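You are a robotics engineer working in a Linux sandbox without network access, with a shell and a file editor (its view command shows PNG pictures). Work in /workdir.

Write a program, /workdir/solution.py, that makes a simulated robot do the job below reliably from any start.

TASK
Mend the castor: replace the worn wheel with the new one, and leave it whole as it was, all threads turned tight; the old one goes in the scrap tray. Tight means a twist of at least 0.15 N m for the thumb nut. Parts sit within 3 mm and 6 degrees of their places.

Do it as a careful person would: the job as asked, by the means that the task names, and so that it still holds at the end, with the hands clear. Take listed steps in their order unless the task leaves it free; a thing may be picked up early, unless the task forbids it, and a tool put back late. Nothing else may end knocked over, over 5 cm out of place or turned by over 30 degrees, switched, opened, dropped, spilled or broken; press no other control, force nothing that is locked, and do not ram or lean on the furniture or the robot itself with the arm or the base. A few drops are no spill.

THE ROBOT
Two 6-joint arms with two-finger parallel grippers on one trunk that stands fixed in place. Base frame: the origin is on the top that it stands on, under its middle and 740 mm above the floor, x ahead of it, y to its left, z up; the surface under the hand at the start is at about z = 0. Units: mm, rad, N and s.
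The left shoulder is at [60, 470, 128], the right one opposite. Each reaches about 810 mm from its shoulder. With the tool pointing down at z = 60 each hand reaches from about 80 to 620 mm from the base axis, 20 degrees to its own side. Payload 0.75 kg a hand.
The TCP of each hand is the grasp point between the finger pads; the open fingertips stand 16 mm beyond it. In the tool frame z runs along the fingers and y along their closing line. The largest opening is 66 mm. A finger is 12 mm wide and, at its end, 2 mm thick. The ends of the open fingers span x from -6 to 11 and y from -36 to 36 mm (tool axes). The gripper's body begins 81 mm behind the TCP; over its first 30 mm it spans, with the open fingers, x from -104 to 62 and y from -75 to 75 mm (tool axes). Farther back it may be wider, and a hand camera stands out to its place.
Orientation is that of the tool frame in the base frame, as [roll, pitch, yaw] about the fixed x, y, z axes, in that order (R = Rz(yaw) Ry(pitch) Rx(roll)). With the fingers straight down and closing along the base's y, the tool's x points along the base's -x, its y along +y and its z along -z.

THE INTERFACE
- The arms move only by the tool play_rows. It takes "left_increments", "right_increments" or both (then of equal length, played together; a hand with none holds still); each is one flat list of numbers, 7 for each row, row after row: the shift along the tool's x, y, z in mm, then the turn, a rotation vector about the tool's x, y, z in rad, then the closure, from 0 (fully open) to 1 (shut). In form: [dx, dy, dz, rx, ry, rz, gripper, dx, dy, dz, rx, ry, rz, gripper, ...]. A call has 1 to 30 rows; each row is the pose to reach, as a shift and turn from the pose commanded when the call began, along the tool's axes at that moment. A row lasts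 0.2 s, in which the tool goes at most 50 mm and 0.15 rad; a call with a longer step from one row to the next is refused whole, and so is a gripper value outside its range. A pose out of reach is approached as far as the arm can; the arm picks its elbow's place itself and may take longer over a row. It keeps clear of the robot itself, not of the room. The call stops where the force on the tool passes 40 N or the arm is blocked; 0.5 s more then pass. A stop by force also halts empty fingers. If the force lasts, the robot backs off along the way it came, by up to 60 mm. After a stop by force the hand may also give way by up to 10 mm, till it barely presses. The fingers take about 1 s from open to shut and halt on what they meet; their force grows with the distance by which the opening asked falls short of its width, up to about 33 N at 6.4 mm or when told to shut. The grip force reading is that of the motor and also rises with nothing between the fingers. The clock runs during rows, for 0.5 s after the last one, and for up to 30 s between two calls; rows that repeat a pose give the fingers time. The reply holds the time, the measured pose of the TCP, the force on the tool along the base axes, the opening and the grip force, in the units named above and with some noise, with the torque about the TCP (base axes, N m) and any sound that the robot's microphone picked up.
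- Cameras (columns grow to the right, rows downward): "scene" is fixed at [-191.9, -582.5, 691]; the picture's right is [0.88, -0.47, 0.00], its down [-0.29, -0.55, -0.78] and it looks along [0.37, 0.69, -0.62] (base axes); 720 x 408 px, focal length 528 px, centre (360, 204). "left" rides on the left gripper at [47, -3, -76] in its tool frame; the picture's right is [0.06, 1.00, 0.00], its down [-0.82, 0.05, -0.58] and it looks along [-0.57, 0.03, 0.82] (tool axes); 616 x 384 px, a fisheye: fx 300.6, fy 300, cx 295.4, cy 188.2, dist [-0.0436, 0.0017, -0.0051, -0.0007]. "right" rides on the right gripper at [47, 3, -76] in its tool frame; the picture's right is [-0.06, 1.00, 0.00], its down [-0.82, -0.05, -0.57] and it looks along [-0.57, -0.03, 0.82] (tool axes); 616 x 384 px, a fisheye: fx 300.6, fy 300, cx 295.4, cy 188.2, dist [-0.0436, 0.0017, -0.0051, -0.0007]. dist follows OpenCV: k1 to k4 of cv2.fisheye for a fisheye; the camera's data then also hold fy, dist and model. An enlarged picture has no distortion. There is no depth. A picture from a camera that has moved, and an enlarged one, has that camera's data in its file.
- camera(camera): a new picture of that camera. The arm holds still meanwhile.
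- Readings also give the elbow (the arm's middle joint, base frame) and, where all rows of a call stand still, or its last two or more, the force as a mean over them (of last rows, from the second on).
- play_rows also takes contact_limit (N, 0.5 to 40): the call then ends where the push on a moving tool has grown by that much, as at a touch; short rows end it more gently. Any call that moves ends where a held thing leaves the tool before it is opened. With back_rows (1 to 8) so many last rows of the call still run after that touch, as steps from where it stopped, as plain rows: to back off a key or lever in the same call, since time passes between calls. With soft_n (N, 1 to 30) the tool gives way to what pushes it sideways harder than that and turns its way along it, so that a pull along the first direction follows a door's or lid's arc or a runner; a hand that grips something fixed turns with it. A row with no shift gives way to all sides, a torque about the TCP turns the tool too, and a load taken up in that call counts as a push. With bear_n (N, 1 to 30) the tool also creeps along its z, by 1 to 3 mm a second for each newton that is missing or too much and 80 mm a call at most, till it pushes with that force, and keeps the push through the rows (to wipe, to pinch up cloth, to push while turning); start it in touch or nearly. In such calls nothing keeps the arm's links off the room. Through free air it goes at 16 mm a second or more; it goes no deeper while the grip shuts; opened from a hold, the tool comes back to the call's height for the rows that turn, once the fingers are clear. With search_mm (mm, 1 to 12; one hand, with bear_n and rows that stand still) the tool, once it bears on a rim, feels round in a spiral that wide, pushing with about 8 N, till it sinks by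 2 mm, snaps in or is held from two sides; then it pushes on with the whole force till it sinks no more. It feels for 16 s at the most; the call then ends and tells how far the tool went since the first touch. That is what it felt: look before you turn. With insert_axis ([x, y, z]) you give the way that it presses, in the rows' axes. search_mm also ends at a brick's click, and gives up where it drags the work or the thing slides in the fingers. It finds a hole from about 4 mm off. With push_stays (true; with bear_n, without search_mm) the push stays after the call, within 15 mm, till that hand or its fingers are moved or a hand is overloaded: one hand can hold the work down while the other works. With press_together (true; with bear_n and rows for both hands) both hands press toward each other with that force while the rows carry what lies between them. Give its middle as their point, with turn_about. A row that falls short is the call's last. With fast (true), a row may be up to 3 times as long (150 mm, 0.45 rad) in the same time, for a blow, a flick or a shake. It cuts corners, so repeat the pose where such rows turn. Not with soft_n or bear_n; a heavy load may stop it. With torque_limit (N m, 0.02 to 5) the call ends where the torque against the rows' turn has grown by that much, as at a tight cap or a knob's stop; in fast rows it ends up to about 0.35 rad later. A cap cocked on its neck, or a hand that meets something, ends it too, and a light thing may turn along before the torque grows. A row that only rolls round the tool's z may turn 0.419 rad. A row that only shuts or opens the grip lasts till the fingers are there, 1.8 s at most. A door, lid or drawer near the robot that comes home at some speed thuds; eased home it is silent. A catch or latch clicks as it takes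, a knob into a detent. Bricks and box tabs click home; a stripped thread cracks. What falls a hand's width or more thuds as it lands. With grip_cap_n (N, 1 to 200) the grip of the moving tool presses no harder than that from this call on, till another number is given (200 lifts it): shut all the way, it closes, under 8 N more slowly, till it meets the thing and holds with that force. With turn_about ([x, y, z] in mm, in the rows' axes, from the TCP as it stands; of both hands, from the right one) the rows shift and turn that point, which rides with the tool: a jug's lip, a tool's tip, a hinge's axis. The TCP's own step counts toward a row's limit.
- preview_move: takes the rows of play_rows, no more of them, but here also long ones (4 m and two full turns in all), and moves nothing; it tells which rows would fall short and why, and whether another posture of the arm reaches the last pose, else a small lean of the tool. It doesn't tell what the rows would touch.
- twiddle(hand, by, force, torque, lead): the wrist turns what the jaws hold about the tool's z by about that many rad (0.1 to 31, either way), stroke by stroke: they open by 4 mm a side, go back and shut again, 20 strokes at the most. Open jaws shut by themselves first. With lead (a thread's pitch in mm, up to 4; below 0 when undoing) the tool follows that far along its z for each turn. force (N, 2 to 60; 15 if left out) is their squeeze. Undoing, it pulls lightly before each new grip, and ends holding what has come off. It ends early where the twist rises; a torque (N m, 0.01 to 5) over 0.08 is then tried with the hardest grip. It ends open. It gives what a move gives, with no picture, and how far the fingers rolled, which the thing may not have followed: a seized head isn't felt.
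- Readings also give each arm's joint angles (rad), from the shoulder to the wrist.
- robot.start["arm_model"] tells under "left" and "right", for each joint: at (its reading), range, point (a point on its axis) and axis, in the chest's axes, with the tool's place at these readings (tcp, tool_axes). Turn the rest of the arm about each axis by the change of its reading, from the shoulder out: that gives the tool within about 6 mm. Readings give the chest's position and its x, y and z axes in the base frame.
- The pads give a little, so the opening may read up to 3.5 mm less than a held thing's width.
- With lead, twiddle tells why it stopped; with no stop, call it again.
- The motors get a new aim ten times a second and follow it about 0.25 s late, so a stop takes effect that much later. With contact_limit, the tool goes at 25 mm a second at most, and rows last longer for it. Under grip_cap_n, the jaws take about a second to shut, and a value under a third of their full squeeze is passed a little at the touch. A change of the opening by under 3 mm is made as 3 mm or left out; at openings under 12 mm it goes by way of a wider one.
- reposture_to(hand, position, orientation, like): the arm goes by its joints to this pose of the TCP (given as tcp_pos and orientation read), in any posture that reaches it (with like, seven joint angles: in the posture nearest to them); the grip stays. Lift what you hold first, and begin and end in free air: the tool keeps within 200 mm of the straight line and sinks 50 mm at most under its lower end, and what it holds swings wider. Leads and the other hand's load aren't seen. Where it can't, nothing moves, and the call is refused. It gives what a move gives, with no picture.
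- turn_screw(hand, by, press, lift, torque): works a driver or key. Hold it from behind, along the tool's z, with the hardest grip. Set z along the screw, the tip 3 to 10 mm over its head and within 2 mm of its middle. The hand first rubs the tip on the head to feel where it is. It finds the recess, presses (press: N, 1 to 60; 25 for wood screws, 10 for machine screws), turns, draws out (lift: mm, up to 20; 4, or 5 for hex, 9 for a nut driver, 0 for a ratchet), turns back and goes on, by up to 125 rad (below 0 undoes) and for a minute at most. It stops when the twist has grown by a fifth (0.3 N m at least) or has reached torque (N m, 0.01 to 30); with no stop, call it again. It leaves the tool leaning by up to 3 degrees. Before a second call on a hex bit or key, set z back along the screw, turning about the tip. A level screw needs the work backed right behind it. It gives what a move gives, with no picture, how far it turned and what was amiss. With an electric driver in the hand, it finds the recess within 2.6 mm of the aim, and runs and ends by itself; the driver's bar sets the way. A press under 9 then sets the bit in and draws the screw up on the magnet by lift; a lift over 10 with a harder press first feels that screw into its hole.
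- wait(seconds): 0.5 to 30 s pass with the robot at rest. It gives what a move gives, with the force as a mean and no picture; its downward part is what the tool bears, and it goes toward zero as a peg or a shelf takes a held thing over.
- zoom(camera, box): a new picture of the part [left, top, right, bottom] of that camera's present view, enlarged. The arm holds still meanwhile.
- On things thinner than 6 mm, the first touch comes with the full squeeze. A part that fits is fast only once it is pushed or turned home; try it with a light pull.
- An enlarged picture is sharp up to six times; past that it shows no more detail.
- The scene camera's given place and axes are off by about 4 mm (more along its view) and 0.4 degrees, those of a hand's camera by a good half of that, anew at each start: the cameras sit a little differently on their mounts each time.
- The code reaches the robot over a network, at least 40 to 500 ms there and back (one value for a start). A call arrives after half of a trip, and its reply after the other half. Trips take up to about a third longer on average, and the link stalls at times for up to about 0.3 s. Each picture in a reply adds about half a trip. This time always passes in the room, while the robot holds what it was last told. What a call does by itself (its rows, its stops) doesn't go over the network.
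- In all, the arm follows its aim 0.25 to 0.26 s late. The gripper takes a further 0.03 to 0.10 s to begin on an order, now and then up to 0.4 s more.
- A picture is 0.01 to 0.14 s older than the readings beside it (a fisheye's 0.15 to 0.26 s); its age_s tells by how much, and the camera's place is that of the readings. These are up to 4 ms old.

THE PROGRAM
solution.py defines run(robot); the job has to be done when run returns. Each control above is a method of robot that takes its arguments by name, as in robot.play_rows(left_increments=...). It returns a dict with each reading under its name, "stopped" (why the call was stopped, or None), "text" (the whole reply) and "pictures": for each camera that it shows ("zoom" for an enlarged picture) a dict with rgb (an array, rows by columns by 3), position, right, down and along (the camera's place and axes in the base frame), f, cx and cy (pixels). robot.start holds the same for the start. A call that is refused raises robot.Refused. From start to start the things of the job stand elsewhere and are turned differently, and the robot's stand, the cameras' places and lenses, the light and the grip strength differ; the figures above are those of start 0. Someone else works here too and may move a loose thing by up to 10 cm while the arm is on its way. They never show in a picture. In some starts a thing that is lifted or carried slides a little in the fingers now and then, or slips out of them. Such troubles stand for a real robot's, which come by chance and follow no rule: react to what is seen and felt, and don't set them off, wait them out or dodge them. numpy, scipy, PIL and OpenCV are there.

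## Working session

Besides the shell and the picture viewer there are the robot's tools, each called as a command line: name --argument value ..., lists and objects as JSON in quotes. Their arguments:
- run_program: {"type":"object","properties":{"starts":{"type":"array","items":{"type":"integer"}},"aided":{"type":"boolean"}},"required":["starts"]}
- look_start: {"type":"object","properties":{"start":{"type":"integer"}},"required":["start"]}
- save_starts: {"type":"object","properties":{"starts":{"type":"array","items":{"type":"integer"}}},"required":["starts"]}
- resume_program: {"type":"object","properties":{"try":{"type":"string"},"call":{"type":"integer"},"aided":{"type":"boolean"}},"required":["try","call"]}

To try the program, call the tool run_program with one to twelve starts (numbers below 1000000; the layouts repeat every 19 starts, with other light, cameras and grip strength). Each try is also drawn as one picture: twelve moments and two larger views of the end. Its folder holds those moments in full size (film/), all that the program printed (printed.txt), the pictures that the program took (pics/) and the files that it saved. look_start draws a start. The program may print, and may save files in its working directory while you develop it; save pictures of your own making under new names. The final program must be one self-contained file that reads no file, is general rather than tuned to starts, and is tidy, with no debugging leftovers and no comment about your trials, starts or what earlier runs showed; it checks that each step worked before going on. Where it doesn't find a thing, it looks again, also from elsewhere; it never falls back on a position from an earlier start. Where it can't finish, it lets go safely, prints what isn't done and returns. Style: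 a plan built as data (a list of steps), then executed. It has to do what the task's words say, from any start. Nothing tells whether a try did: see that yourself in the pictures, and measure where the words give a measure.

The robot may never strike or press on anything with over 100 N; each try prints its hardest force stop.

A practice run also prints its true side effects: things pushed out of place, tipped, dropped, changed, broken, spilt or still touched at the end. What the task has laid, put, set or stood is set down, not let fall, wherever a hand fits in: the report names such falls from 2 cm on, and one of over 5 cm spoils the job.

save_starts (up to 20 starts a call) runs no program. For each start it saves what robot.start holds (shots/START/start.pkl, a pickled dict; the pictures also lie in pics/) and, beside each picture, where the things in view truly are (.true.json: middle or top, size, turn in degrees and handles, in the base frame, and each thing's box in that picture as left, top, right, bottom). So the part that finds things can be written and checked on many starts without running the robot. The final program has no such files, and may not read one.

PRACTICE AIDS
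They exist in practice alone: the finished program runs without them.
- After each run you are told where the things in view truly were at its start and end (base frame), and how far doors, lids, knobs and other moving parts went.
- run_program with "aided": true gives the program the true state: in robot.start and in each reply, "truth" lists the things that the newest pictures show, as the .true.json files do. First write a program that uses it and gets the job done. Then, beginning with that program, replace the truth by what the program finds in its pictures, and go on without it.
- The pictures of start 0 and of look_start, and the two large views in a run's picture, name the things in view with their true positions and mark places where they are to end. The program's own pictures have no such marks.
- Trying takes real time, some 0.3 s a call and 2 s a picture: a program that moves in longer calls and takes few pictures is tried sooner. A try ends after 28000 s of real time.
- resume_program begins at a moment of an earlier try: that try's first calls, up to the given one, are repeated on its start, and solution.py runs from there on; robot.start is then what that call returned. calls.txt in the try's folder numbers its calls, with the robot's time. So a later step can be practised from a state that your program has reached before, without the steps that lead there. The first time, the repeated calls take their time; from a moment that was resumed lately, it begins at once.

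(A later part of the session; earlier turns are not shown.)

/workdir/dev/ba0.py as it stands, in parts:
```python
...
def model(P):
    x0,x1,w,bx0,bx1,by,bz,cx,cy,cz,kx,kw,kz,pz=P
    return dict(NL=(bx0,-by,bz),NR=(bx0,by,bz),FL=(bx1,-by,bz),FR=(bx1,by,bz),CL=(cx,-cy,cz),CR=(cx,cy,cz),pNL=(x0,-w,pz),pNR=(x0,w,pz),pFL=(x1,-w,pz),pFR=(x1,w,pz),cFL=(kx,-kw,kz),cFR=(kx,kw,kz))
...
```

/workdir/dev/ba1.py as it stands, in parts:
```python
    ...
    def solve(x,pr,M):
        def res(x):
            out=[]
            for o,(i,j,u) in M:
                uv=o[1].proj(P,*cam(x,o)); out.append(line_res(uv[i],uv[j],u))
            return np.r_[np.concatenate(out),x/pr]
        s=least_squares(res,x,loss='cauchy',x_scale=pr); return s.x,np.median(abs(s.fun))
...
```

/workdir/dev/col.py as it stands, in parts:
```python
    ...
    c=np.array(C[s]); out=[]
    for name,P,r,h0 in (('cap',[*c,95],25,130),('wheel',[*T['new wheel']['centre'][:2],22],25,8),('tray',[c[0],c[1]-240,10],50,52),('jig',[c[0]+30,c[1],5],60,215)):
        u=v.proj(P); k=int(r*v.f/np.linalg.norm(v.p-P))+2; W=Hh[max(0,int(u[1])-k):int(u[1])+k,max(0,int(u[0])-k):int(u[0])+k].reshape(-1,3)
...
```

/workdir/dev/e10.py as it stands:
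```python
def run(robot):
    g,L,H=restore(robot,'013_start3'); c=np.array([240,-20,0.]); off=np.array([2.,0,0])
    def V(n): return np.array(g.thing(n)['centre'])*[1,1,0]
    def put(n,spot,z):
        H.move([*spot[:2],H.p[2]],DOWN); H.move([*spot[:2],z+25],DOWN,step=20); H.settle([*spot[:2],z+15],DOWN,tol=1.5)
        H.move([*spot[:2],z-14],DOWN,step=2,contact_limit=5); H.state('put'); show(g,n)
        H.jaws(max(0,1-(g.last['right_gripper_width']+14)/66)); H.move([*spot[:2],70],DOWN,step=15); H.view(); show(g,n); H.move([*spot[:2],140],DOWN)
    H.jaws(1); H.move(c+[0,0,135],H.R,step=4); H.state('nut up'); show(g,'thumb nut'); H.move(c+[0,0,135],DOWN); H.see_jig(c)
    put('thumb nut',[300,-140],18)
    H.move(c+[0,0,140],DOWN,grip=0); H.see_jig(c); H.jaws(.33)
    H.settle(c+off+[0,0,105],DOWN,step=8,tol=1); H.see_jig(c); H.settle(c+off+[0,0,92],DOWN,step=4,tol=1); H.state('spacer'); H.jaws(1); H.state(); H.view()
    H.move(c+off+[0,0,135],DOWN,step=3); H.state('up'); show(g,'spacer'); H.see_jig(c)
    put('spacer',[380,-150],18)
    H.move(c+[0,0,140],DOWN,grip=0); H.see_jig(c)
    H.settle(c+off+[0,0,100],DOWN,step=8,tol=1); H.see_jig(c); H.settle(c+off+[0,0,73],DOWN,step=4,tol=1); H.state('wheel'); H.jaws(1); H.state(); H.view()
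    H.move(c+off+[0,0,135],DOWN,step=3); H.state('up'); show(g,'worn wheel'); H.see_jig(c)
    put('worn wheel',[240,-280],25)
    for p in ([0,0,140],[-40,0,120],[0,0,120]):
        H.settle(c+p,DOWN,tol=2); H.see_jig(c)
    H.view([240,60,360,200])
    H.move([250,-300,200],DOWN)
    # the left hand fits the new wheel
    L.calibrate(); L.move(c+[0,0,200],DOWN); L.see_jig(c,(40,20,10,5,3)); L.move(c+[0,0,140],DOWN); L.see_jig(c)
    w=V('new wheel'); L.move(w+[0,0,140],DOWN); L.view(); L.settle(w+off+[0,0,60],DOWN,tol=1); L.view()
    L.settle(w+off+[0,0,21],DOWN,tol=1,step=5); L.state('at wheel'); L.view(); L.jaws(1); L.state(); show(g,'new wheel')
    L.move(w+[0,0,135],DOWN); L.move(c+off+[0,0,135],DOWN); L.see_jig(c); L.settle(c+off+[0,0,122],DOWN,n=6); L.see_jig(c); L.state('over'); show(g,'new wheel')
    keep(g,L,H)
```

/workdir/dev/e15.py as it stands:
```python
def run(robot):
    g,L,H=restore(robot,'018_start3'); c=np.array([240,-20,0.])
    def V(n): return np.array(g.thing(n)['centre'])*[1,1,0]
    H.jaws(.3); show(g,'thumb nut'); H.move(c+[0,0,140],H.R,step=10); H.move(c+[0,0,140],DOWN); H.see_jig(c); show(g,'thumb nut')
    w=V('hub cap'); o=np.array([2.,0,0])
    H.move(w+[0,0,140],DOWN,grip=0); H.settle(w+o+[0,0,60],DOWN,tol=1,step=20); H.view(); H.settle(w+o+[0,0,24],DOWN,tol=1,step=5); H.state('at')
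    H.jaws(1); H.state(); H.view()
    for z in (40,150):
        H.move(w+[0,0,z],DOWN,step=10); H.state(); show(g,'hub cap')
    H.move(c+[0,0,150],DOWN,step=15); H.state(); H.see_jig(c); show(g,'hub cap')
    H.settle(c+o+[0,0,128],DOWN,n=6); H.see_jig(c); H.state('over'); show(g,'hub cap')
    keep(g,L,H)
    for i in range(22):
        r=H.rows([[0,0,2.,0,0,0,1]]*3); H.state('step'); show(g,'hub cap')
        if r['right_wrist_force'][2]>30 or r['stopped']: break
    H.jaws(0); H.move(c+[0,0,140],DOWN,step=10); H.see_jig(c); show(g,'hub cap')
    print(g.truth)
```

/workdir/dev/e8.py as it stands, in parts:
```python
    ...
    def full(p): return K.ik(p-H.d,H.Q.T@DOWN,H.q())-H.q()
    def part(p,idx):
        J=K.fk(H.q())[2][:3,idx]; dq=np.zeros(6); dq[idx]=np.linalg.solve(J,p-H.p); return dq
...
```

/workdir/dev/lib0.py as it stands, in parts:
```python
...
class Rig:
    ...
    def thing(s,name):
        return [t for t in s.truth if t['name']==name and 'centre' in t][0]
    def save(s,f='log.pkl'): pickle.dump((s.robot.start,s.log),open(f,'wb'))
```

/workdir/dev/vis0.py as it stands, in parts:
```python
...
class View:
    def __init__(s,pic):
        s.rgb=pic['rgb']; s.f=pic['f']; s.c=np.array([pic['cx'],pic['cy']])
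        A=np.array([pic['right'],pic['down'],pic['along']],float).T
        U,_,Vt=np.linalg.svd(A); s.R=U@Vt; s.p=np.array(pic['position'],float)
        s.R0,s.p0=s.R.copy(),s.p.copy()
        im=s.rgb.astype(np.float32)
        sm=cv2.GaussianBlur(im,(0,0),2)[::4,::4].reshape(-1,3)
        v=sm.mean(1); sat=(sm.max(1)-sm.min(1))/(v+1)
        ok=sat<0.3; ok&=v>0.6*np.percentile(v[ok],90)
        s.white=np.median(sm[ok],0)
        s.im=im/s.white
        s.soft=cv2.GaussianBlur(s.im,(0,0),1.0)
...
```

```bash
cd /workdir; cat > src/a.py <<'EOF'
"""Mend a trolley castor: replace its worn wheel and put it together again.

The castor is clamped in a jig with its axle upright. On the axle sit, from below, the wheel,
a spacer, a thumb nut and a cap. PLAN, at the end of the file, lists the steps of the job.
Units are mm, rad and N, in the robot's base frame.
"""
from dataclasses import dataclass
from typing import Callable

import cv2
import numpy as np
from scipy.spatial.transform import Rotation

# ---------------------------------------------------------------------------- geometry

UP = np.array([0., 0., 1.])
FINGERS_DOWN = np.diag([-1., 1., -1.])


def rotation(vector):
    vector = np.asarray(vector, float)
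    return Rotation.from_rotvec(vector.reshape(-1, 3)).as_matrix().reshape(vector.shape + (3,))


def rotation_vector(matrix):
    return Rotation.from_matrix(matrix).as_rotvec()


def about(axis, angle):
    return rotation(np.multiply.outer(angle, axis))


def attitude(yaw, lean):
    """Tool axes with a level closing line. A positive lean brings the camera more overhead."""
    return about(UP, yaw) @ about([0., 1., 0.], lean) @ FINGERS_DOWN


def turned(matrix, vector):
    return (matrix @ np.asarray(vector, float)[..., None])[..., 0]


def angle_between(first, second, axis):
    """The turn about the axis that takes the first direction towards the second."""
    def dot(a, b):
        return np.sum(a * b, -1)
    return np.arctan2(dot(np.cross(first, second), axis),
                      dot(first, second) - dot(first, axis) * dot(second, axis))


def wrapped(angle):
    return (angle + np.pi) % (2 * np.pi) - np.pi


def length(vector):
    return np.linalg.norm(vector, axis=-1)


def apart(first, second):
    """The level distance between two places."""
    return length(np.asarray(first)[..., :2] - np.asarray(second)[..., :2])


def at_height(place, height):
    return np.array([place[0], place[1], height], float)


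def grid(*values):
    return np.stack(np.meshgrid(*values, indexing='ij'), -1).reshape(-1, len(values)).astype(float)


def ring(radius, height, count=48, middle=(0, 0)):
    angles = np.arange(count) * 2 * np.pi / count
    return np.c_[middle[0] + radius * np.cos(angles), middle[1] + radius * np.sin(angles),
                 np.full(count, float(height))]


def rim(xs, ys, height, count=5):
    """Points along the sides of a level rectangle."""
    return np.r_[grid(np.linspace(*xs, count), ys, [height]),
                 grid(xs, np.linspace(*ys, count)[1:-1], [height])]


def placed(points, stand):
    """Points of a thing in the base frame. A stand is its x, y and yaw on the bench."""
    stand = np.asarray(stand, float)
    return points @ about(UP, stand[..., 2]).swapaxes(-1, -2) + (stand * [1, 1, 0])[..., None, :]


def seen_from(points, stand):
    """Points of the base frame in the frame of a thing."""
    return (points - stand * [1, 1, 0]) @ about(UP, stand[2])


def signed_distance(gaps):
    """The distance to a solid, from how far a point is beyond its sides; negative inside."""
    return length(np.maximum(gaps, 0)) + np.minimum(gaps.max(-1), 0)


def box_distance(points, low, high):
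    return signed_distance(np.maximum(low - points, points - high))


def post_distance(points, middle, radius, top):
    return signed_distance(np.stack([apart(points, middle) - radius, points[..., 2] - top], -1))


# ---------------------------------------------------------------------------- colours

@dataclass(frozen=True)
class Colour:
    """A range of colours in a picture that is balanced to make the bench white."""
    hue: float
    hue_span: float
    saturation: tuple
    chroma: float = -1.
    brightest: float = 9.

    def likeness(self, rgb):
        """From 0 to 1: how well each pixel fits."""
        hsv = cv2.cvtColor(np.float32(rgb).reshape(1, -1, 3), cv2.COLOR_RGB2HSV)
        hue, saturation, value = np.moveaxis(hsv.reshape(rgb.shape), -1, 0)
        margins = [(self.hue_span - abs((hue - self.hue + 180) % 360 - 180)) / 10,
                   (saturation - self.saturation[0]) / .3, (self.saturation[1] - saturation) / .2,
                   (saturation * value - self.chroma) / (self.chroma if self.chroma > 0 else .1),
                   (self.brightest - value) / .3]
        return np.clip(np.min(margins, 0) + .5, 0, 1)


GREEN = Colour(134, 35, (.27, 2), .05)
RED = Colour(2, 22, (.36, 2), .26)
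BRASS = Colour(40, 17, (.3, 2), .11)
YELLOW = Colour(48, 9, (.45, 2), .2)
BLUE = Colour(219, 20, (.38, 2), .06)
DARK = Colour(0, 200, (-1, .55), brightest=.53)


@dataclass(frozen=True)
class Edge:
    """How an outline shows: a shade that rises outwards, and a test of the two sides."""
    shade: Callable
    sides: Callable


def edge_of(colour):
    return Edge(lambda rgb: -colour.likeness(rgb),
                lambda inner, outer: (colour.likeness(inner) > .5) & (colour.likeness(outer) < .5))


def blueness(rgb):
    return (rgb[..., 2] - rgb[..., 0]) / (rgb[..., 2] + rgb[..., 0] + .05)


PLATE_EDGE = Edge(lambda rgb: rgb[..., 0], lambda inner, outer:
                  (blueness(inner) > .06) & (blueness(outer) < .08) & (outer[..., 0] > .5))
BOLT_EDGE = Edge(lambda rgb: -rgb[..., 0], lambda inner, outer:
                 (blueness(outer) > .15) & (blueness(inner) < .12) & (inner[..., 0] > .35))
FINGER_EDGE = Edge(lambda rgb: rgb.mean(-1), lambda inner, outer:
                   (inner.mean(-1) < .55) & (outer.mean(-1) > inner.mean(-1) + .25))

# ---------------------------------------------------------------------------- the things


@dataclass(frozen=True)
class Part:
    """A round part. Its place is the middle of its underside."""
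    name: str
    radius: float
    height: float
    seat: float          # the height of its place on the axle
    tips: float          # how far over its place the fingertips hold it
    colour: Colour
    profile: tuple       # (radius, height) of the rings that bound its coloured region

    @property
    def outline(self):
        return np.concatenate([ring(radius, height) for radius, height in self.profile])


CAP = Part('cap', 19.5, 25, 75, 5, GREEN, ((19.6, 0), (19.6, 22.5), (17.5, 25)))
NUT = Part('thumb nut', 12.3, 11, 82, 2, BRASS, ((12.4, 0), (12.4, 11)))
SPACER = Part('spacer', 15, 8, 74, 1, DARK, ((15, 0), (15, 8)))
WORN_WHEEL = Part('worn wheel', 28.5, 22, 52, 5, DARK, ((25, 0), (28.5, 5), (28.5, 17), (25, 22)))
NEW_WHEEL = Part('new wheel', 28.5, 22, 52, 5, RED, ((20.5, 22),))

AXLE_TOP = 95.
THREAD_TOP = 90.     # the place of the nut where it leaves the thread
PITCH = 1.25

# The jig's frame has its origin under the axle and its x towards the clamp.
PLATE = np.array([[-45.8, -59.75, 0], [113.6, 59.75, 5.3]])
CLAMP = np.array([[65.4, -29.6, 48.7], [96.3, 29.6, 59.7]])
STEM = np.array([[25, -16, 0], [66, 16, 57]])
JIG_SOLIDS = ([(grid(*PLATE.T), PLATE_EDGE), (grid(*CLAMP.T), PLATE_EDGE)]
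              + [(ring(5.73, 10.15, 6, bolt), BOLT_EDGE) for bolt in grid([-34.15, 101.9], [-48, 48])]
              + [(ring(5.8, 64.1, 6, bolt), BOLT_EDGE) for bolt in grid([80.9], [-20, 20])])

TRAY = np.array([[-65., -80., 0.], [65., 80., 40.]])
TRAY_FLOOR = 4.
TRAY_SOLIDS = [(np.concatenate([ring(12, height, 16, corner * (TRAY[1, :2] - inset))
                                for corner in grid([-1, 1], [-1, 1])
                                for height, inset in ((0, 16), (40, 12))]), edge_of(YELLOW))]

# The leaflet's frame has its origin at the middle of its front edge and its x to the back.
LEAFLET_SLOPE = np.radians(60)
LEAFLET = np.array([[0., -210., 0.], [195., 210., 265.]])


def on_leaflet(*blots):
    """Points in drawings on the leaflet, each given by its place on the sheet and its radius."""
    flat = np.concatenate([ring(radius, 0, 6, (up, across)) for across, up, radius in blots])
    return flat @ about([0., 1., 0.], LEAFLET_SLOPE)


# A pattern lists points of a thing, a colour, and a weight for showing that colour there.
JIG_PATTERN = [(rim((-38, 106), (-52, 52), 5, 6), BLUE, 1.),
               (grid([70, 81, 92], [-8, 0, 8], [60]), BLUE, .3),
               (rim((-56, 124), (-70, 70), 0, 6), BLUE, -1.),
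               (ring(12, 65, 8), BLUE, -.4)]
TRAY_PATTERN = [(np.r_[rim((-52, 52), (-67, 67), 30, 6), grid([-25, 25], [-35, 0, 35], [20])], YELLOW, 1.),
                (rim((-80, 80), (-95, 95), 20, 6), YELLOW, -.7)]
LEAFLET_PATTERN = [(on_leaflet((116, 125, 7), (47, 103, 17), (165, 90, 9), (-126, 35, 11)), GREEN, .6),
                   (on_leaflet((67, 224, 10)), RED, .15),
                   (on_leaflet((-186, 258, 6), (-150, 207, 8)), BRASS, .25)]

WORK_AREA = np.array([[-60., -450.], [520., 450.]])


def leaflet_distance(points, stand):
    own = seen_from(points, stand)
    before_sheet = own[..., 2] * np.cos(LEAFLET_SLOPE) - own[..., 0] * np.sin(LEAFLET_SLOPE)
    return np.maximum(box_distance(own, *LEAFLET), before_sheet)


def tray_distance(points, stand):
    """The distance to the tray's walls."""
    own = seen_from(points, stand)
    return np.maximum(box_distance(own, *TRAY), (TRAY[1, :2] - 8 - abs(own[..., :2])).min(-1))


def fingertips(opening):
    """The end of each finger, in the tool's frame."""
    half = np.r_[grid([-2.2, 7.7], [0, 1.7], [16.5]), grid([-5.7, 11.7], [0, 11.4], [-4])]
    return [(half + [0, opening / 2, 0]) * [1, side, 1] for side in (-1, 1)]


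def fingers(opening):
    """Each whole finger, in the tool's frame."""
    root = np.r_[grid([-10, 16], [0, 24], [-28]), grid([-15, 21], [0, 38], [-52])] + [0, opening / 2, 0]
    return [np.r_[tip, root * [1, side, 1]] for tip, side in zip(fingertips(opening), (-1, 1))]


GRIPPER_BODY = np.r_[grid(np.linspace(-104, 62, 6), np.linspace(-75, 75, 5), [-81]),
                     grid([-115, -25, 65], [-75, 0, 75], [-140]), grid([30, 62], [-20, 20], [-64])]

EOF
cat > src/b.py <<'EOF'

# ---------------------------------------------------------------------------- pictures

class View:
    """A picture without distortion and the place of its camera."""

    def __init__(self, picture):
        self.focal = picture['f']
        self.centre = np.array([picture['cx'], picture['cy']])
        self.position = np.array(picture['position'], float)
        self.axes = Rotation.from_matrix(
            np.array([picture['right'], picture['down'], picture['along']], float).T).as_matrix()
        rgb = np.float32(picture['rgb'])
        pixels = cv2.GaussianBlur(rgb, (0, 0), 2)[::4, ::4].reshape(-1, 3)
        brightness = pixels.mean(1)
        saturation = np.ptp(pixels, axis=1) / (brightness + 1)
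        plain = saturation <= max(.3, np.percentile(saturation, 10))
        plain &= brightness >= .6 * np.percentile(brightness[plain], 90)
        self.image = cv2.GaussianBlur(rgb / np.maximum(np.median(pixels[plain], 0), 1), (0, 0), 1)
        self.open = np.zeros(rgb.shape[:2], np.uint8)
        self.open[2:-2, 2:-2] = 1

    def project(self, points, position=None, axes=None):
        own = ((points - (self.position if position is None else position))
               @ (self.axes if axes is None else axes))
        return self.centre + self.focal * own[..., :2] / np.maximum(own[..., 2:], 1.)

    def at_height(self, pixel, height):
        """The point at this height that the pixel shows."""
        ray = self.axes @ np.append((pixel - self.centre) / self.focal, 1)
        return self.position + ray * (height - self.position[2]) / min(ray[2], -1e-3)

    def hide(self, points, margin=0):
        """Leave out what a convex solid covers."""
        hull = cv2.convexHull(np.int32(self.project(points)))
        cv2.fillConvexPoly(self.open, hull, 0)
        if margin:
            cv2.polylines(self.open, [hull], True, 0, 2 * margin)

    def mask(self, colour):
        return colour.likeness(self.image) * self.open

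    def colours(self, pixels):
        return cv2.remap(self.image, np.float32(pixels), None, cv2.INTER_LINEAR,
                         borderMode=cv2.BORDER_REPLICATE)

    def shows(self, pixels):
        return looked_up(self.open, pixels) > 0


def looked_up(image, pixels):
    columns, rows = np.moveaxis(np.int32(np.clip(pixels + .5, 0, np.array(image.shape[1::-1]) - 1)), -1, 0)
    return image[rows, columns]


def best_stand(views, pattern, low, high):
    """The stand between two bounds at which a pattern fits the pictures best, and its score."""
    masks = [{colour: view.mask(colour) for _, colour, _ in pattern} for view in views]

    def scores(stands):
        total = np.zeros(len(stands))
        for points, colour, weight in pattern:
            shown = [looked_up(mask[colour], view.project(placed(points, stands)))
                     for view, mask in zip(views, masks)]
            total += weight * np.max(shown, 0).mean(1)
        return total

    steps = np.array([12., 12., .13])
    stands = grid(*[np.arange(a, b + step / 2, step) for a, b, step in zip(low, high, steps)])
    coarse = np.concatenate([scores(some) for some in np.array_split(stands, len(stands) // 4000 + 1)])
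    nearby = grid(*[np.linspace(-1, 1, 7)] * 3) * steps
    stands = np.concatenate([stand + nearby for stand in stands[np.argsort(-coarse)[:6]]])
    fine = scores(stands)
    best = (fine > fine.max() - .02) & (abs(stands - stands[fine.argmax()]) < 2 * steps).all(1)
    return stands[best].mean(0), fine.max()


def outline_of(pixels):
    """Samples along the hull of some pixels: the two corners each lies between, it, and its normal."""
    first = cv2.convexHull(np.float32(pixels), returnPoints=False)[:, 0]
    second = np.roll(first, -1)
    sides = pixels[second] - pixels[first]
    lengths = np.maximum(length(sides), 1e-6)
    run = np.append(0, np.cumsum(lengths))
    count = int(np.clip(run[-1] / 4, 24, 400))
    along = (np.arange(count) + .5) * run[-1] / count
    side = np.searchsorted(run, along) - 1
    samples = pixels[first[side]] + sides[side] * ((along - run[side]) / lengths[side])[:, None]
    normals = sides[side, ::-1] * [1, -1] / lengths[side, None]
    normals *= np.sign(np.sum(normals * (samples - pixels[first].mean(0)), 1))[:, None]
    return first[side], second[side], samples, normals


def edges_near(view, samples, normals, edge, reach):
    """For each sample of an outline: whether an edge crosses its normal, and where."""
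    side = int(np.clip(np.ptp(samples, axis=0).max() / 8, 2, 4))
    offsets = np.arange(-reach - side - 1, reach + side + 2.)
    pixels = samples[:, None] + offsets[:, None] * normals[:, None]
    across = 1.5 * normals[:, None, ::-1] * [1, -1]
    colours = sum(view.colours(pixels + k * across) for k in (-1, 0, 1)) / 3
    slope = np.gradient(edge.shade(colours), axis=1)
    shown = view.shows(pixels)
    k = np.arange(side + 1, len(offsets) - side - 1)
    peaks = ((slope[:, k] >= slope[:, k - 1]) & (slope[:, k] > slope[:, k + 1]) & (slope[:, k] > .03)
             & edge.sides(colours[:, k - side], colours[:, k + side])
             & shown[:, k - side] & shown[:, k + side])
    score = peaks * slope[:, k] * np.exp(-.5 * (offsets[k] / reach) ** 2)
    best, rows = k[score.argmax(1)], np.arange(len(samples))
    before, peak, after = (slope[rows, best + step] for step in (-1, 0, 1))
    shift = np.clip(.5 * (before - after) / np.minimum(before - 2 * peak + after, -1e-9), -1, 1)
    return score.max(1) > 0, samples + (offsets[best] + shift)[:, None] * normals


@dataclass
class Fit:
    values: np.ndarray
    covariance: np.ndarray
    support: float       # the share of the outlines that lies on edges of the picture


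def fit_outlines(view, solids, project, expected, covariance, reaches, start=None, tolerance=1.5):
    """Adjust some values till the outlines of convex solids lie on the picture's edges.

    project(values) gives the pixels of all the solids' corners. The edges are sought within
    each of the reaches in turn, and weighed against what was expected of the values.
    """
    values = np.array(expected if start is None else start, float)
    prior = np.linalg.inv(covariance)
    bounds = np.cumsum([0] + [len(points) for points, _ in solids])
    for reach in reaches:
        corners = project(values)
        matches = []
        for (_, edge), begin, end in zip(solids, bounds, bounds[1:]):
            first, second, samples, normals = outline_of(corners[begin:end])
            matches.append((first + begin, second + begin, *edges_near(view, samples, normals, edge, reach)))
        first, second, found, edges = (np.concatenate(column) for column in zip(*matches))
        first, second, edges = first[found], second[found], edges[found]

        def misses(pixels):
            side, to_edge = pixels[second] - pixels[first], edges - pixels[first]
            return (side[:, 0] * to_edge[:, 1] - side[:, 1] * to_edge[:, 0]) / np.maximum(length(side), 1e-6)

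        miss = misses(corners)
        slopes = np.stack([(misses(project(values + nudge)) - miss) / 1e-4
                           for nudge in np.eye(len(values)) * 1e-4], 1)
        step = np.zeros(len(values))
        for width in (4, 2, 1, 1, 1):
            scale = max(tolerance / 2, reach / 6) * width
            weights = (1 + ((miss + slopes @ step) / scale) ** 2) ** -2 / max(2, scale) ** 2
            information = prior + slopes.T @ (slopes * weights[:, None])
            step = -np.linalg.solve(information, slopes.T @ (weights * miss) + prior @ (values - expected))
        values = values + step
    return Fit(values, np.linalg.inv(information), np.sum(abs(miss + slopes @ step) < tolerance) / len(found))


def fit_stand(view, solids, stand, reach):
    """Refine the stand of a thing on the bench."""
    points = np.concatenate([points for points, _ in solids])
    pixels = int(np.ceil(reach * view.focal / length(view.position - at_height(stand, 0))))
    return fit_outlines(view, solids, lambda values: view.project(placed(points, values)), stand,
                        np.diag([reach, reach, .15]) ** 2, (pixels + 3, pixels // 2 + 3, 3), tolerance=2.)


def fit_part(view, part, place, spread, hinge=(0., 1., 0.), tilt=1e-3):
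    """Refine a part's place and its tilt about a level hinge.

    spread tells how far off it may be across the hinge, along the hinge and in height.
    """
    middle = UP * part.height / 2
    points = part.outline - middle
    axes = np.stack([np.cross(hinge, UP), hinge, UP], 1)
    covariance = np.diag([0, 0, 0, tilt ** 2])
    covariance[:3, :3] = axes @ np.diag(spread) ** 2 @ axes.T
    scale = view.focal / length(view.position - place)
    reach = int(np.clip(2 * max(spread) * scale, 4, 40))

    def project(values):
        return view.project((points @ about(hinge, values[3]).T + middle) + values[:3])

    return fit_outlines(view, [(points, edge_of(part.colour))], project, np.append(place, 0), covariance,
                        (reach, reach // 2 + 2, reach // 4 + 2, 4), tolerance=max(1.2, .6 * scale))


def sightings(view, part, supports):
    """Fits of the part to every blot of its colour that is of about its size.

    supports(point) gives the heights at which a part could rest at that spot of the bench.
    """
    mask = cv2.morphologyEx(np.uint8(view.mask(part.colour) > .5), cv2.MORPH_OPEN, np.ones((3, 3)))
    _, _, stats, middles = cv2.connectedComponentsWithStats(mask)
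    points = part.outline
    fits = []
    for area, middle in zip(stats[1:, cv2.CC_STAT_AREA], middles[1:]):
        for height, holds in supports:
            place = at_height(view.at_height(middle, height + points[:, 2].mean()), height)
            if area > 15 and holds(place):
                share = area / max(1, cv2.contourArea(cv2.convexHull(np.float32(view.project(points + place)))))
                if .3 < share < 2.2:
                    fits.append(fit_part(view, part, place, (6, 6, 1.5)))
    return fits

EOF
cat > src/c.py <<'EOF'

# ---------------------------------------------------------------------------- the arms

class Setback(Exception):
    """A step went wrong, in a way after which it may be tried again."""


class Chain:
    """The kinematics of an arm with a shoulder, an elbow and a wrist of three joints."""

    JOINTS = [0, 1, 3, 4, 5, 6]

    def __init__(self, model, chest):
        self.rest, self.range, self.points, axes = (
            np.array(model[key], float)[self.JOINTS] for key in ('at', 'range', 'point', 'axis'))
        self.points += chest
        self.axes = axes / length(axes)[:, None]
        self.tcp = np.array(model['tcp']) + chest
        self.tool = Rotation.from_matrix(np.array(model['tool_axes']).T).as_matrix()
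        self.shoulder, elbow, wrist = self.points[[1, 2, 4]]
        self.upper_arm, self.forearm = elbow - self.shoulder, wrist - elbow
        self.wrist = self.tool.T @ (wrist - self.tcp)
        self.span = length(self.upper_arm) + length(self.forearm)

    def forward(self, joints):
        """The TCP and the tool's axes."""
        axes, shift = np.eye(3), np.zeros(3)
        for axis, point, angle in zip(self.axes, self.points, np.moveaxis(joints - self.rest, -1, 0)):
            pivot = axes @ point + shift
            axes = axes @ about(axis, angle)
            shift = pivot - axes @ point
        return axes @ self.tcp + shift, axes @ self.tool

    def inverse(self, tcp, axes):
        """The joints with the elbow up, and how much of the arm's span is left over."""
        swing, pitch, _, twist, bend, roll = self.axes
        reach = tcp + axes @ self.wrist - self.shoulder
        upper, fore = length(self.upper_arm), length(self.forearm)
        base = angle_between(self.upper_arm + self.forearm, reach, swing)
        elbow = (np.arccos(np.clip((length(reach) ** 2 - upper ** 2 - fore ** 2) / (2 * upper * fore), -1, 1))
                 - angle_between(self.upper_arm, self.forearm, pitch))
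        shoulder = angle_between(self.upper_arm + about(pitch, elbow) @ self.forearm,
                                 turned(about(swing, -base), reach), pitch)
        hand = about(pitch, -shoulder - elbow) @ about(swing, -base) @ axes @ self.tool.T
        bent = np.arccos(np.clip(hand @ roll @ twist, -1, 1)) - angle_between(twist, roll, bend)
        twisted = angle_between(about(bend, bent) @ roll, hand @ roll, twist)
        rolled = angle_between(bend, about(bend, -bent) @ about(twist, -twisted) @ hand @ bend, roll)
        joints = np.stack([base, shoulder, elbow, twisted, bent, rolled], -1)
        return wrapped(joints + self.rest), self.span - length(reach)

EOF
cat > dev/t1.py <<'EOF'
import sys,json,pickle,time,glob
from PIL import Image
for f in 'abc': exec(open(f'/workdir/src/{f}.py').read())
np.set_printoptions(precision=2,suppress=True,linewidth=170)
C={0:(190,30),1:(140,30),2:(240,80),3:(240,-20),4:(240,-20),5:(90,80),6:(140,30),7:(140,30),8:(290,-120),9:(140,-20),10:(240,-20),11:(190,-20),12:(290,30),13:(190,80),14:(240,30),15:(240,-20),16:(140,30),17:(290,-70),18:(240,-70)}
def truth(s):
    T={}
    for f in glob.glob(f'shots/{s}/pics/*.true.json'):
        d=json.load(open(f))
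        for t in (d if isinstance(d,list) else d['things']):
            if 'centre' in t: T[t['name']]=t
    return T
def load(f):
    f=f.rsplit('.',1)[0]; d=json.load(open(f+'.json')); d['rgb']=np.array(Image.open(f+'.png').convert('RGB')); return d
def sheet(ims,cols,out,k=1):
    H=max(i.shape[0] for i in ims);W=max(i.shape[1] for i in ims)
    S=np.zeros((H*((len(ims)+cols-1)//cols),W*cols,3),np.uint8)
    for n,i in enumerate(ims): S[H*(n//cols):H*(n//cols)+i.shape[0],W*(n%cols):W*(n%cols)+i.shape[1]]=i
    Image.fromarray(cv2.resize(S,None,fx=k,fy=k,interpolation=cv2.INTER_AREA)).save(out)
def shown(v,solids=(),mask=None):
    im=(np.clip(v.image/1.3,0,1)**.8*255).astype(np.uint8)
    cs,_=cv2.findContours(v.open,cv2.RETR_LIST,cv2.CHAIN_APPROX_SIMPLE); cv2.drawContours(im,cs,-1,(0,160,255),1)
    if mask is not None:
        cs,_=cv2.findContours(np.uint8(mask>.5),cv2.RETR_LIST,cv2.CHAIN_APPROX_SIMPLE); cv2.drawContours(im,cs,-1,(255,0,255),1)
    for P in solids: cv2.polylines(im,[cv2.convexHull(np.int32(v.project(P)*16))],True,(255,255,0),1,cv2.LINE_AA,4)
    return im
if __name__=='__main__':
  for s in range(19):
    st=pickle.load(open(f'shots/{s}/start.pkl','rb')); v=View(st['pictures']['scene']); T=truth(s); c=np.array([*C[s],0.]); t=time.time()
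    j,sc=best_stand([v],JIG_PATTERN,[*WORK_AREA[0],-np.pi],[*WORK_AREA[1],np.pi]); f=fit_stand(v,JIG_SOLIDS,j,10); o=f.values-c
    tr,sc2=best_stand([v],TRAY_PATTERN,[*WORK_AREA[0],-np.pi/2],[*WORK_AREA[1],np.pi/2]); g=fit_stand(v,TRAY_SOLIDS,tr,15)
    lf,sc3=best_stand([v],LEAFLET_PATTERN,[*WORK_AREA[0],-.7],[*WORK_AREA[1]+[150,0],.7])
    L=T.get('leaflet',{'centre':[375,-41],'yaw':-81}); a=np.radians(L['yaw']+90); l0=np.array([L['centre'][0]-96.5*np.cos(a),L['centre'][1]-96.5*np.sin(a),a])
    W=sightings(v,NEW_WHEEL,[(0,lambda p:leaflet_distance(np.linspace(v.position,p,60),lf).min()>0)])
    print(s,'jig',j-c,'%.2f'%sc,o,'%.2f'%f.support,'| tray',tr-c-o+[0,240,0],'%.2f'%sc2,g.values-c-o+[0,240,0],'%.2f'%g.support,'| leaf',lf-l0-o,'%.2f'%sc3,'| wheel',[((w.values[:2]-T['new wheel']['centre'][:2]-o[:2]).round(),round(w.support,2)) for w in W],'%.1fs'%(time.time()-t))
  for h in ('left','right'):
    K=Chain(st['arm_model'][h],np.array(st['chest position'])); q=np.random.default_rng(0).uniform([-1,-.5,.3,-1,.5,-3],[1.3,1,2,1,2,3],(200,6)); q2,_=K.inverse(*K.forward(q)); print(abs(q2-q).max(0)*1000)
    print(K.inverse(np.array(st[h+'_tcp_pos']),Rotation.from_euler('xyz',st[h+'_orientation']).as_matrix()),st[h+'_joint angles'])
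EOF
python3 dev/t1.py
```

```text
0 jig [ -2. -10.  -0.] 1.01 [-0.26 -7.31  0.  ] 0.38 | tray [2.88 3.55 0.  ] 1.00 [-3.02 -1.52  0.  ] 0.71 | leaf [2.23 2.4  0.02] 0.72 | wheel [(array([-3., -2.]), np.float64(1.0))] 1.0s
1 jig [5.09 1.82 0.01] 1.22 [6.42 2.22 0.01] 0.36 | tray [2.85 1.95 0.  ] 1.00 [1.15 3.09 0.01] 1.00 | leaf [-2.05  0.73 -0.01] 0.65 | wheel [(array([-4., -2.]), np.float64(1.0))] 1.0s
2 jig [ 8.    2.   -0.04] 1.18 [ 8.45  1.58 -0.  ] 0.33 | tray [ 1.7  -6.04 -0.01] 1.00 [-0.53 -2.    0.01] 0.97 | leaf [ 4.05  0.42 -0.01] 0.68 | wheel [(array([-3.,  2.]), np.float64(1.0))] 1.0s
3 jig [ 8.    3.78 -0.04] 1.18 [ 9.25  5.06 -0.  ] 0.50 | tray [-0.29  0.14  0.  ] 1.00 [-1.59  0.18  0.  ] 1.00 | leaf [-233.71 -102.19   -0.71] 0.40 | wheel [(array([-1., -0.]), np.float64(1.0))] 1.0s
4 jig [10.77 -0.46  0.01] 1.17 [11.48 -2.73  0.  ] 0.22 | tray [ 3.26 -3.77 -0.  ] 1.00 [-0.99 -0.06 -0.  ] 0.80 | leaf [0.78 0.46 0.01] 0.91 | wheel [(array([  278., -1130.]), np.float64(0.12)), (array([  247., -1144.]), np.float64(0.29)), (array([  38., -997.]), np.float64(0.5)), (array([-3.,  0.]), np.float64(1.0))] 1.0s
5 jig [10.   -2.   -0.04] 1.09 [ 9.05 -4.43 -0.01] 0.28 | tray [-0.85 -0.75  0.  ] 1.00 [-3.99  1.3   0.  ] 1.00 | leaf [-2.55 -3.47  0.01] 0.87 | wheel [(array([-1., -2.]), np.float64(1.0))] 0.9s
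6 jig [ 0.    0.   -0.02] 1.24 [ 0.13 -0.55 -0.  ] 0.28 | tray [2.21 0.16 0.  ] 1.00 [-0.08  0.07  0.  ] 0.99 | leaf [-0.16  2.64 -0.02] 0.78 | wheel [(array([-2., -1.]), np.float64(1.0))] 1.0s
7 jig [ 8.    0.   -0.02] 1.15 [9.26 0.78 0.  ] 0.27 | tray [12.24  1.72 -0.  ] 0.68 [-0.84  0.18  0.  ] 0.66 | leaf [-0.48 -0.02  0.  ] 0.81 | wheel [(array([   31., -1081.]), np.float64(0.33)), (array([-3.,  0.]), np.float64(1.0))] 1.0s
8 jig [ 2.   13.62 -0.06] 1.03 [3.33 8.36 0.  ] 0.33 | tray [1.37 1.64 0.02] 1.00 [-1.34 -3.17 -0.  ] 0.99 | leaf [0.93 1.37 0.01] 0.93 | wheel [(array([-1., -0.]), np.float64(1.0))] 1.0s
9 jig [-4.    2.   -0.01] 1.13 [ 0.34  2.65 -0.01] 0.41 | tray [ 0.95 -2.76 -0.01] 1.00 [-4.1   0.86 -0.  ] 0.80 | leaf [ 1.44 -3.89  0.01] 0.66 | wheel [(array([-1., -0.]), np.float64(1.0))] 1.0s
10 jig [4.   6.   0.02] 1.09 [3.4 7.8 0. ] 0.38 | tray [1.44 6.73 0.02] 1.00 [-3.56 -3.13 -0.  ] 0.66 | leaf [-348.6   -87.43   -0.5 ] 0.55 | wheel [(array([-2.,  1.]), np.float64(1.0))] 1.0s
11 jig [-2.    3.47 -0.02] 1.02 [ 0.6  3.  -0. ] 0.37 | tray [3.91 2.55 0.02] 1.00 [-2.59 -2.61  0.01] 0.69 | leaf [-297.21 -161.86   -0.46] 0.55 | wheel [(array([-3., -1.]), np.float64(1.0))] 1.0s
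12 jig [5.   8.   0.03] 0.95 [9.77 9.57 0.01] 0.40 | tray [19.09 10.43  0.  ] 0.86 [-2.87 -1.29  0.01] 0.68 | leaf [11.5  12.16  0.  ] 0.91 | wheel [(array([-4., -2.]), np.float64(1.0))] 1.0s
13 jig [-6.    2.    0.07] 1.24 [-5.04  3.23 -0.  ] 0.80 | tray [ 0.75 -1.75 -0.  ] 1.00 [-1.98 -0.4  -0.  ] 0.98 | leaf [ 0.59 -0.59 -0.01] 0.61 | wheel [(array([-2.,  1.]), np.float64(1.0))] 1.0s
14 jig [26.67 13.33 -0.01] 0.85 [30.92 12.67  0.01] 0.24 | tray [11.98 -0.67 -0.01] 0.97 [-2.48 -3.9  -0.02] 0.76 | leaf [9.39 2.23 0.01] 0.54 | wheel [(array([-2., -2.]), np.float64(1.0))] 1.0s
15 jig [ 3.11  5.56 -0.06] 1.20 [ 3.69  5.08 -0.01] 0.29 | tray [ 0.51 -3.02 -0.  ] 1.00 [-1.09 -2.22 -0.  ] 0.94 | leaf [ 1.57  0.19 -0.02] 0.71 | wheel [(array([0., 1.]), np.float64(1.0))] 1.0s
16 jig [-8.   -4.    0.07] 1.27 [-6.03 -1.55 -0.  ] 0.66 | tray [ 1.66 -1.21 -0.  ] 1.00 [-0.97  3.07  0.  ] 1.00 | leaf [-3.61 -0.5   0.  ] 0.65 | wheel [(array([-2., -2.]), np.float64(1.0))] 1.0s
17 jig [ 6.    4.   -0.06] 1.23 [5.6  0.92 0.  ] 0.28 | tray [ 2.95 -3.08 -0.  ] 1.00 [1.64 0.67 0.01] 0.97 | leaf [ 0.43 -0.21 -0.02] 0.81 | wheel [(array([-3., -0.]), np.float64(1.0))] 1.0s
18 jig [0.   0.   0.07] 1.23 [-3.09  4.09 -0.  ] 0.44 | tray [ 0.95 -4.88 -0.  ] 1.00 [-1.59 -0.77 -0.  ] 0.78 | leaf [ 1.82 -0.68 -0.  ] 0.91 | wheel [(array([-1.,  1.]), np.float64(1.0))] 1.0s
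[3141.79  301.74    1.75 3143.1   129.09  177.45]
(array([ 0.  , -0.06,  1.56, -0.  ,  1.66,  0.  ]), np.float64(134.9582233437804)) [0.003, -0.065, 0.0, 1.559, -0.002, 1.665, 0.002]
[3141.42  302.36    0.96 3142.8   128.25  176.73]
(array([ 0.08, -0.06,  1.54, -0.  ,  1.68,  0.08]), np.float64(131.349738193497)) [0.084, -0.063, 0.0, 1.538, -0.002, 1.679, 0.082]
```

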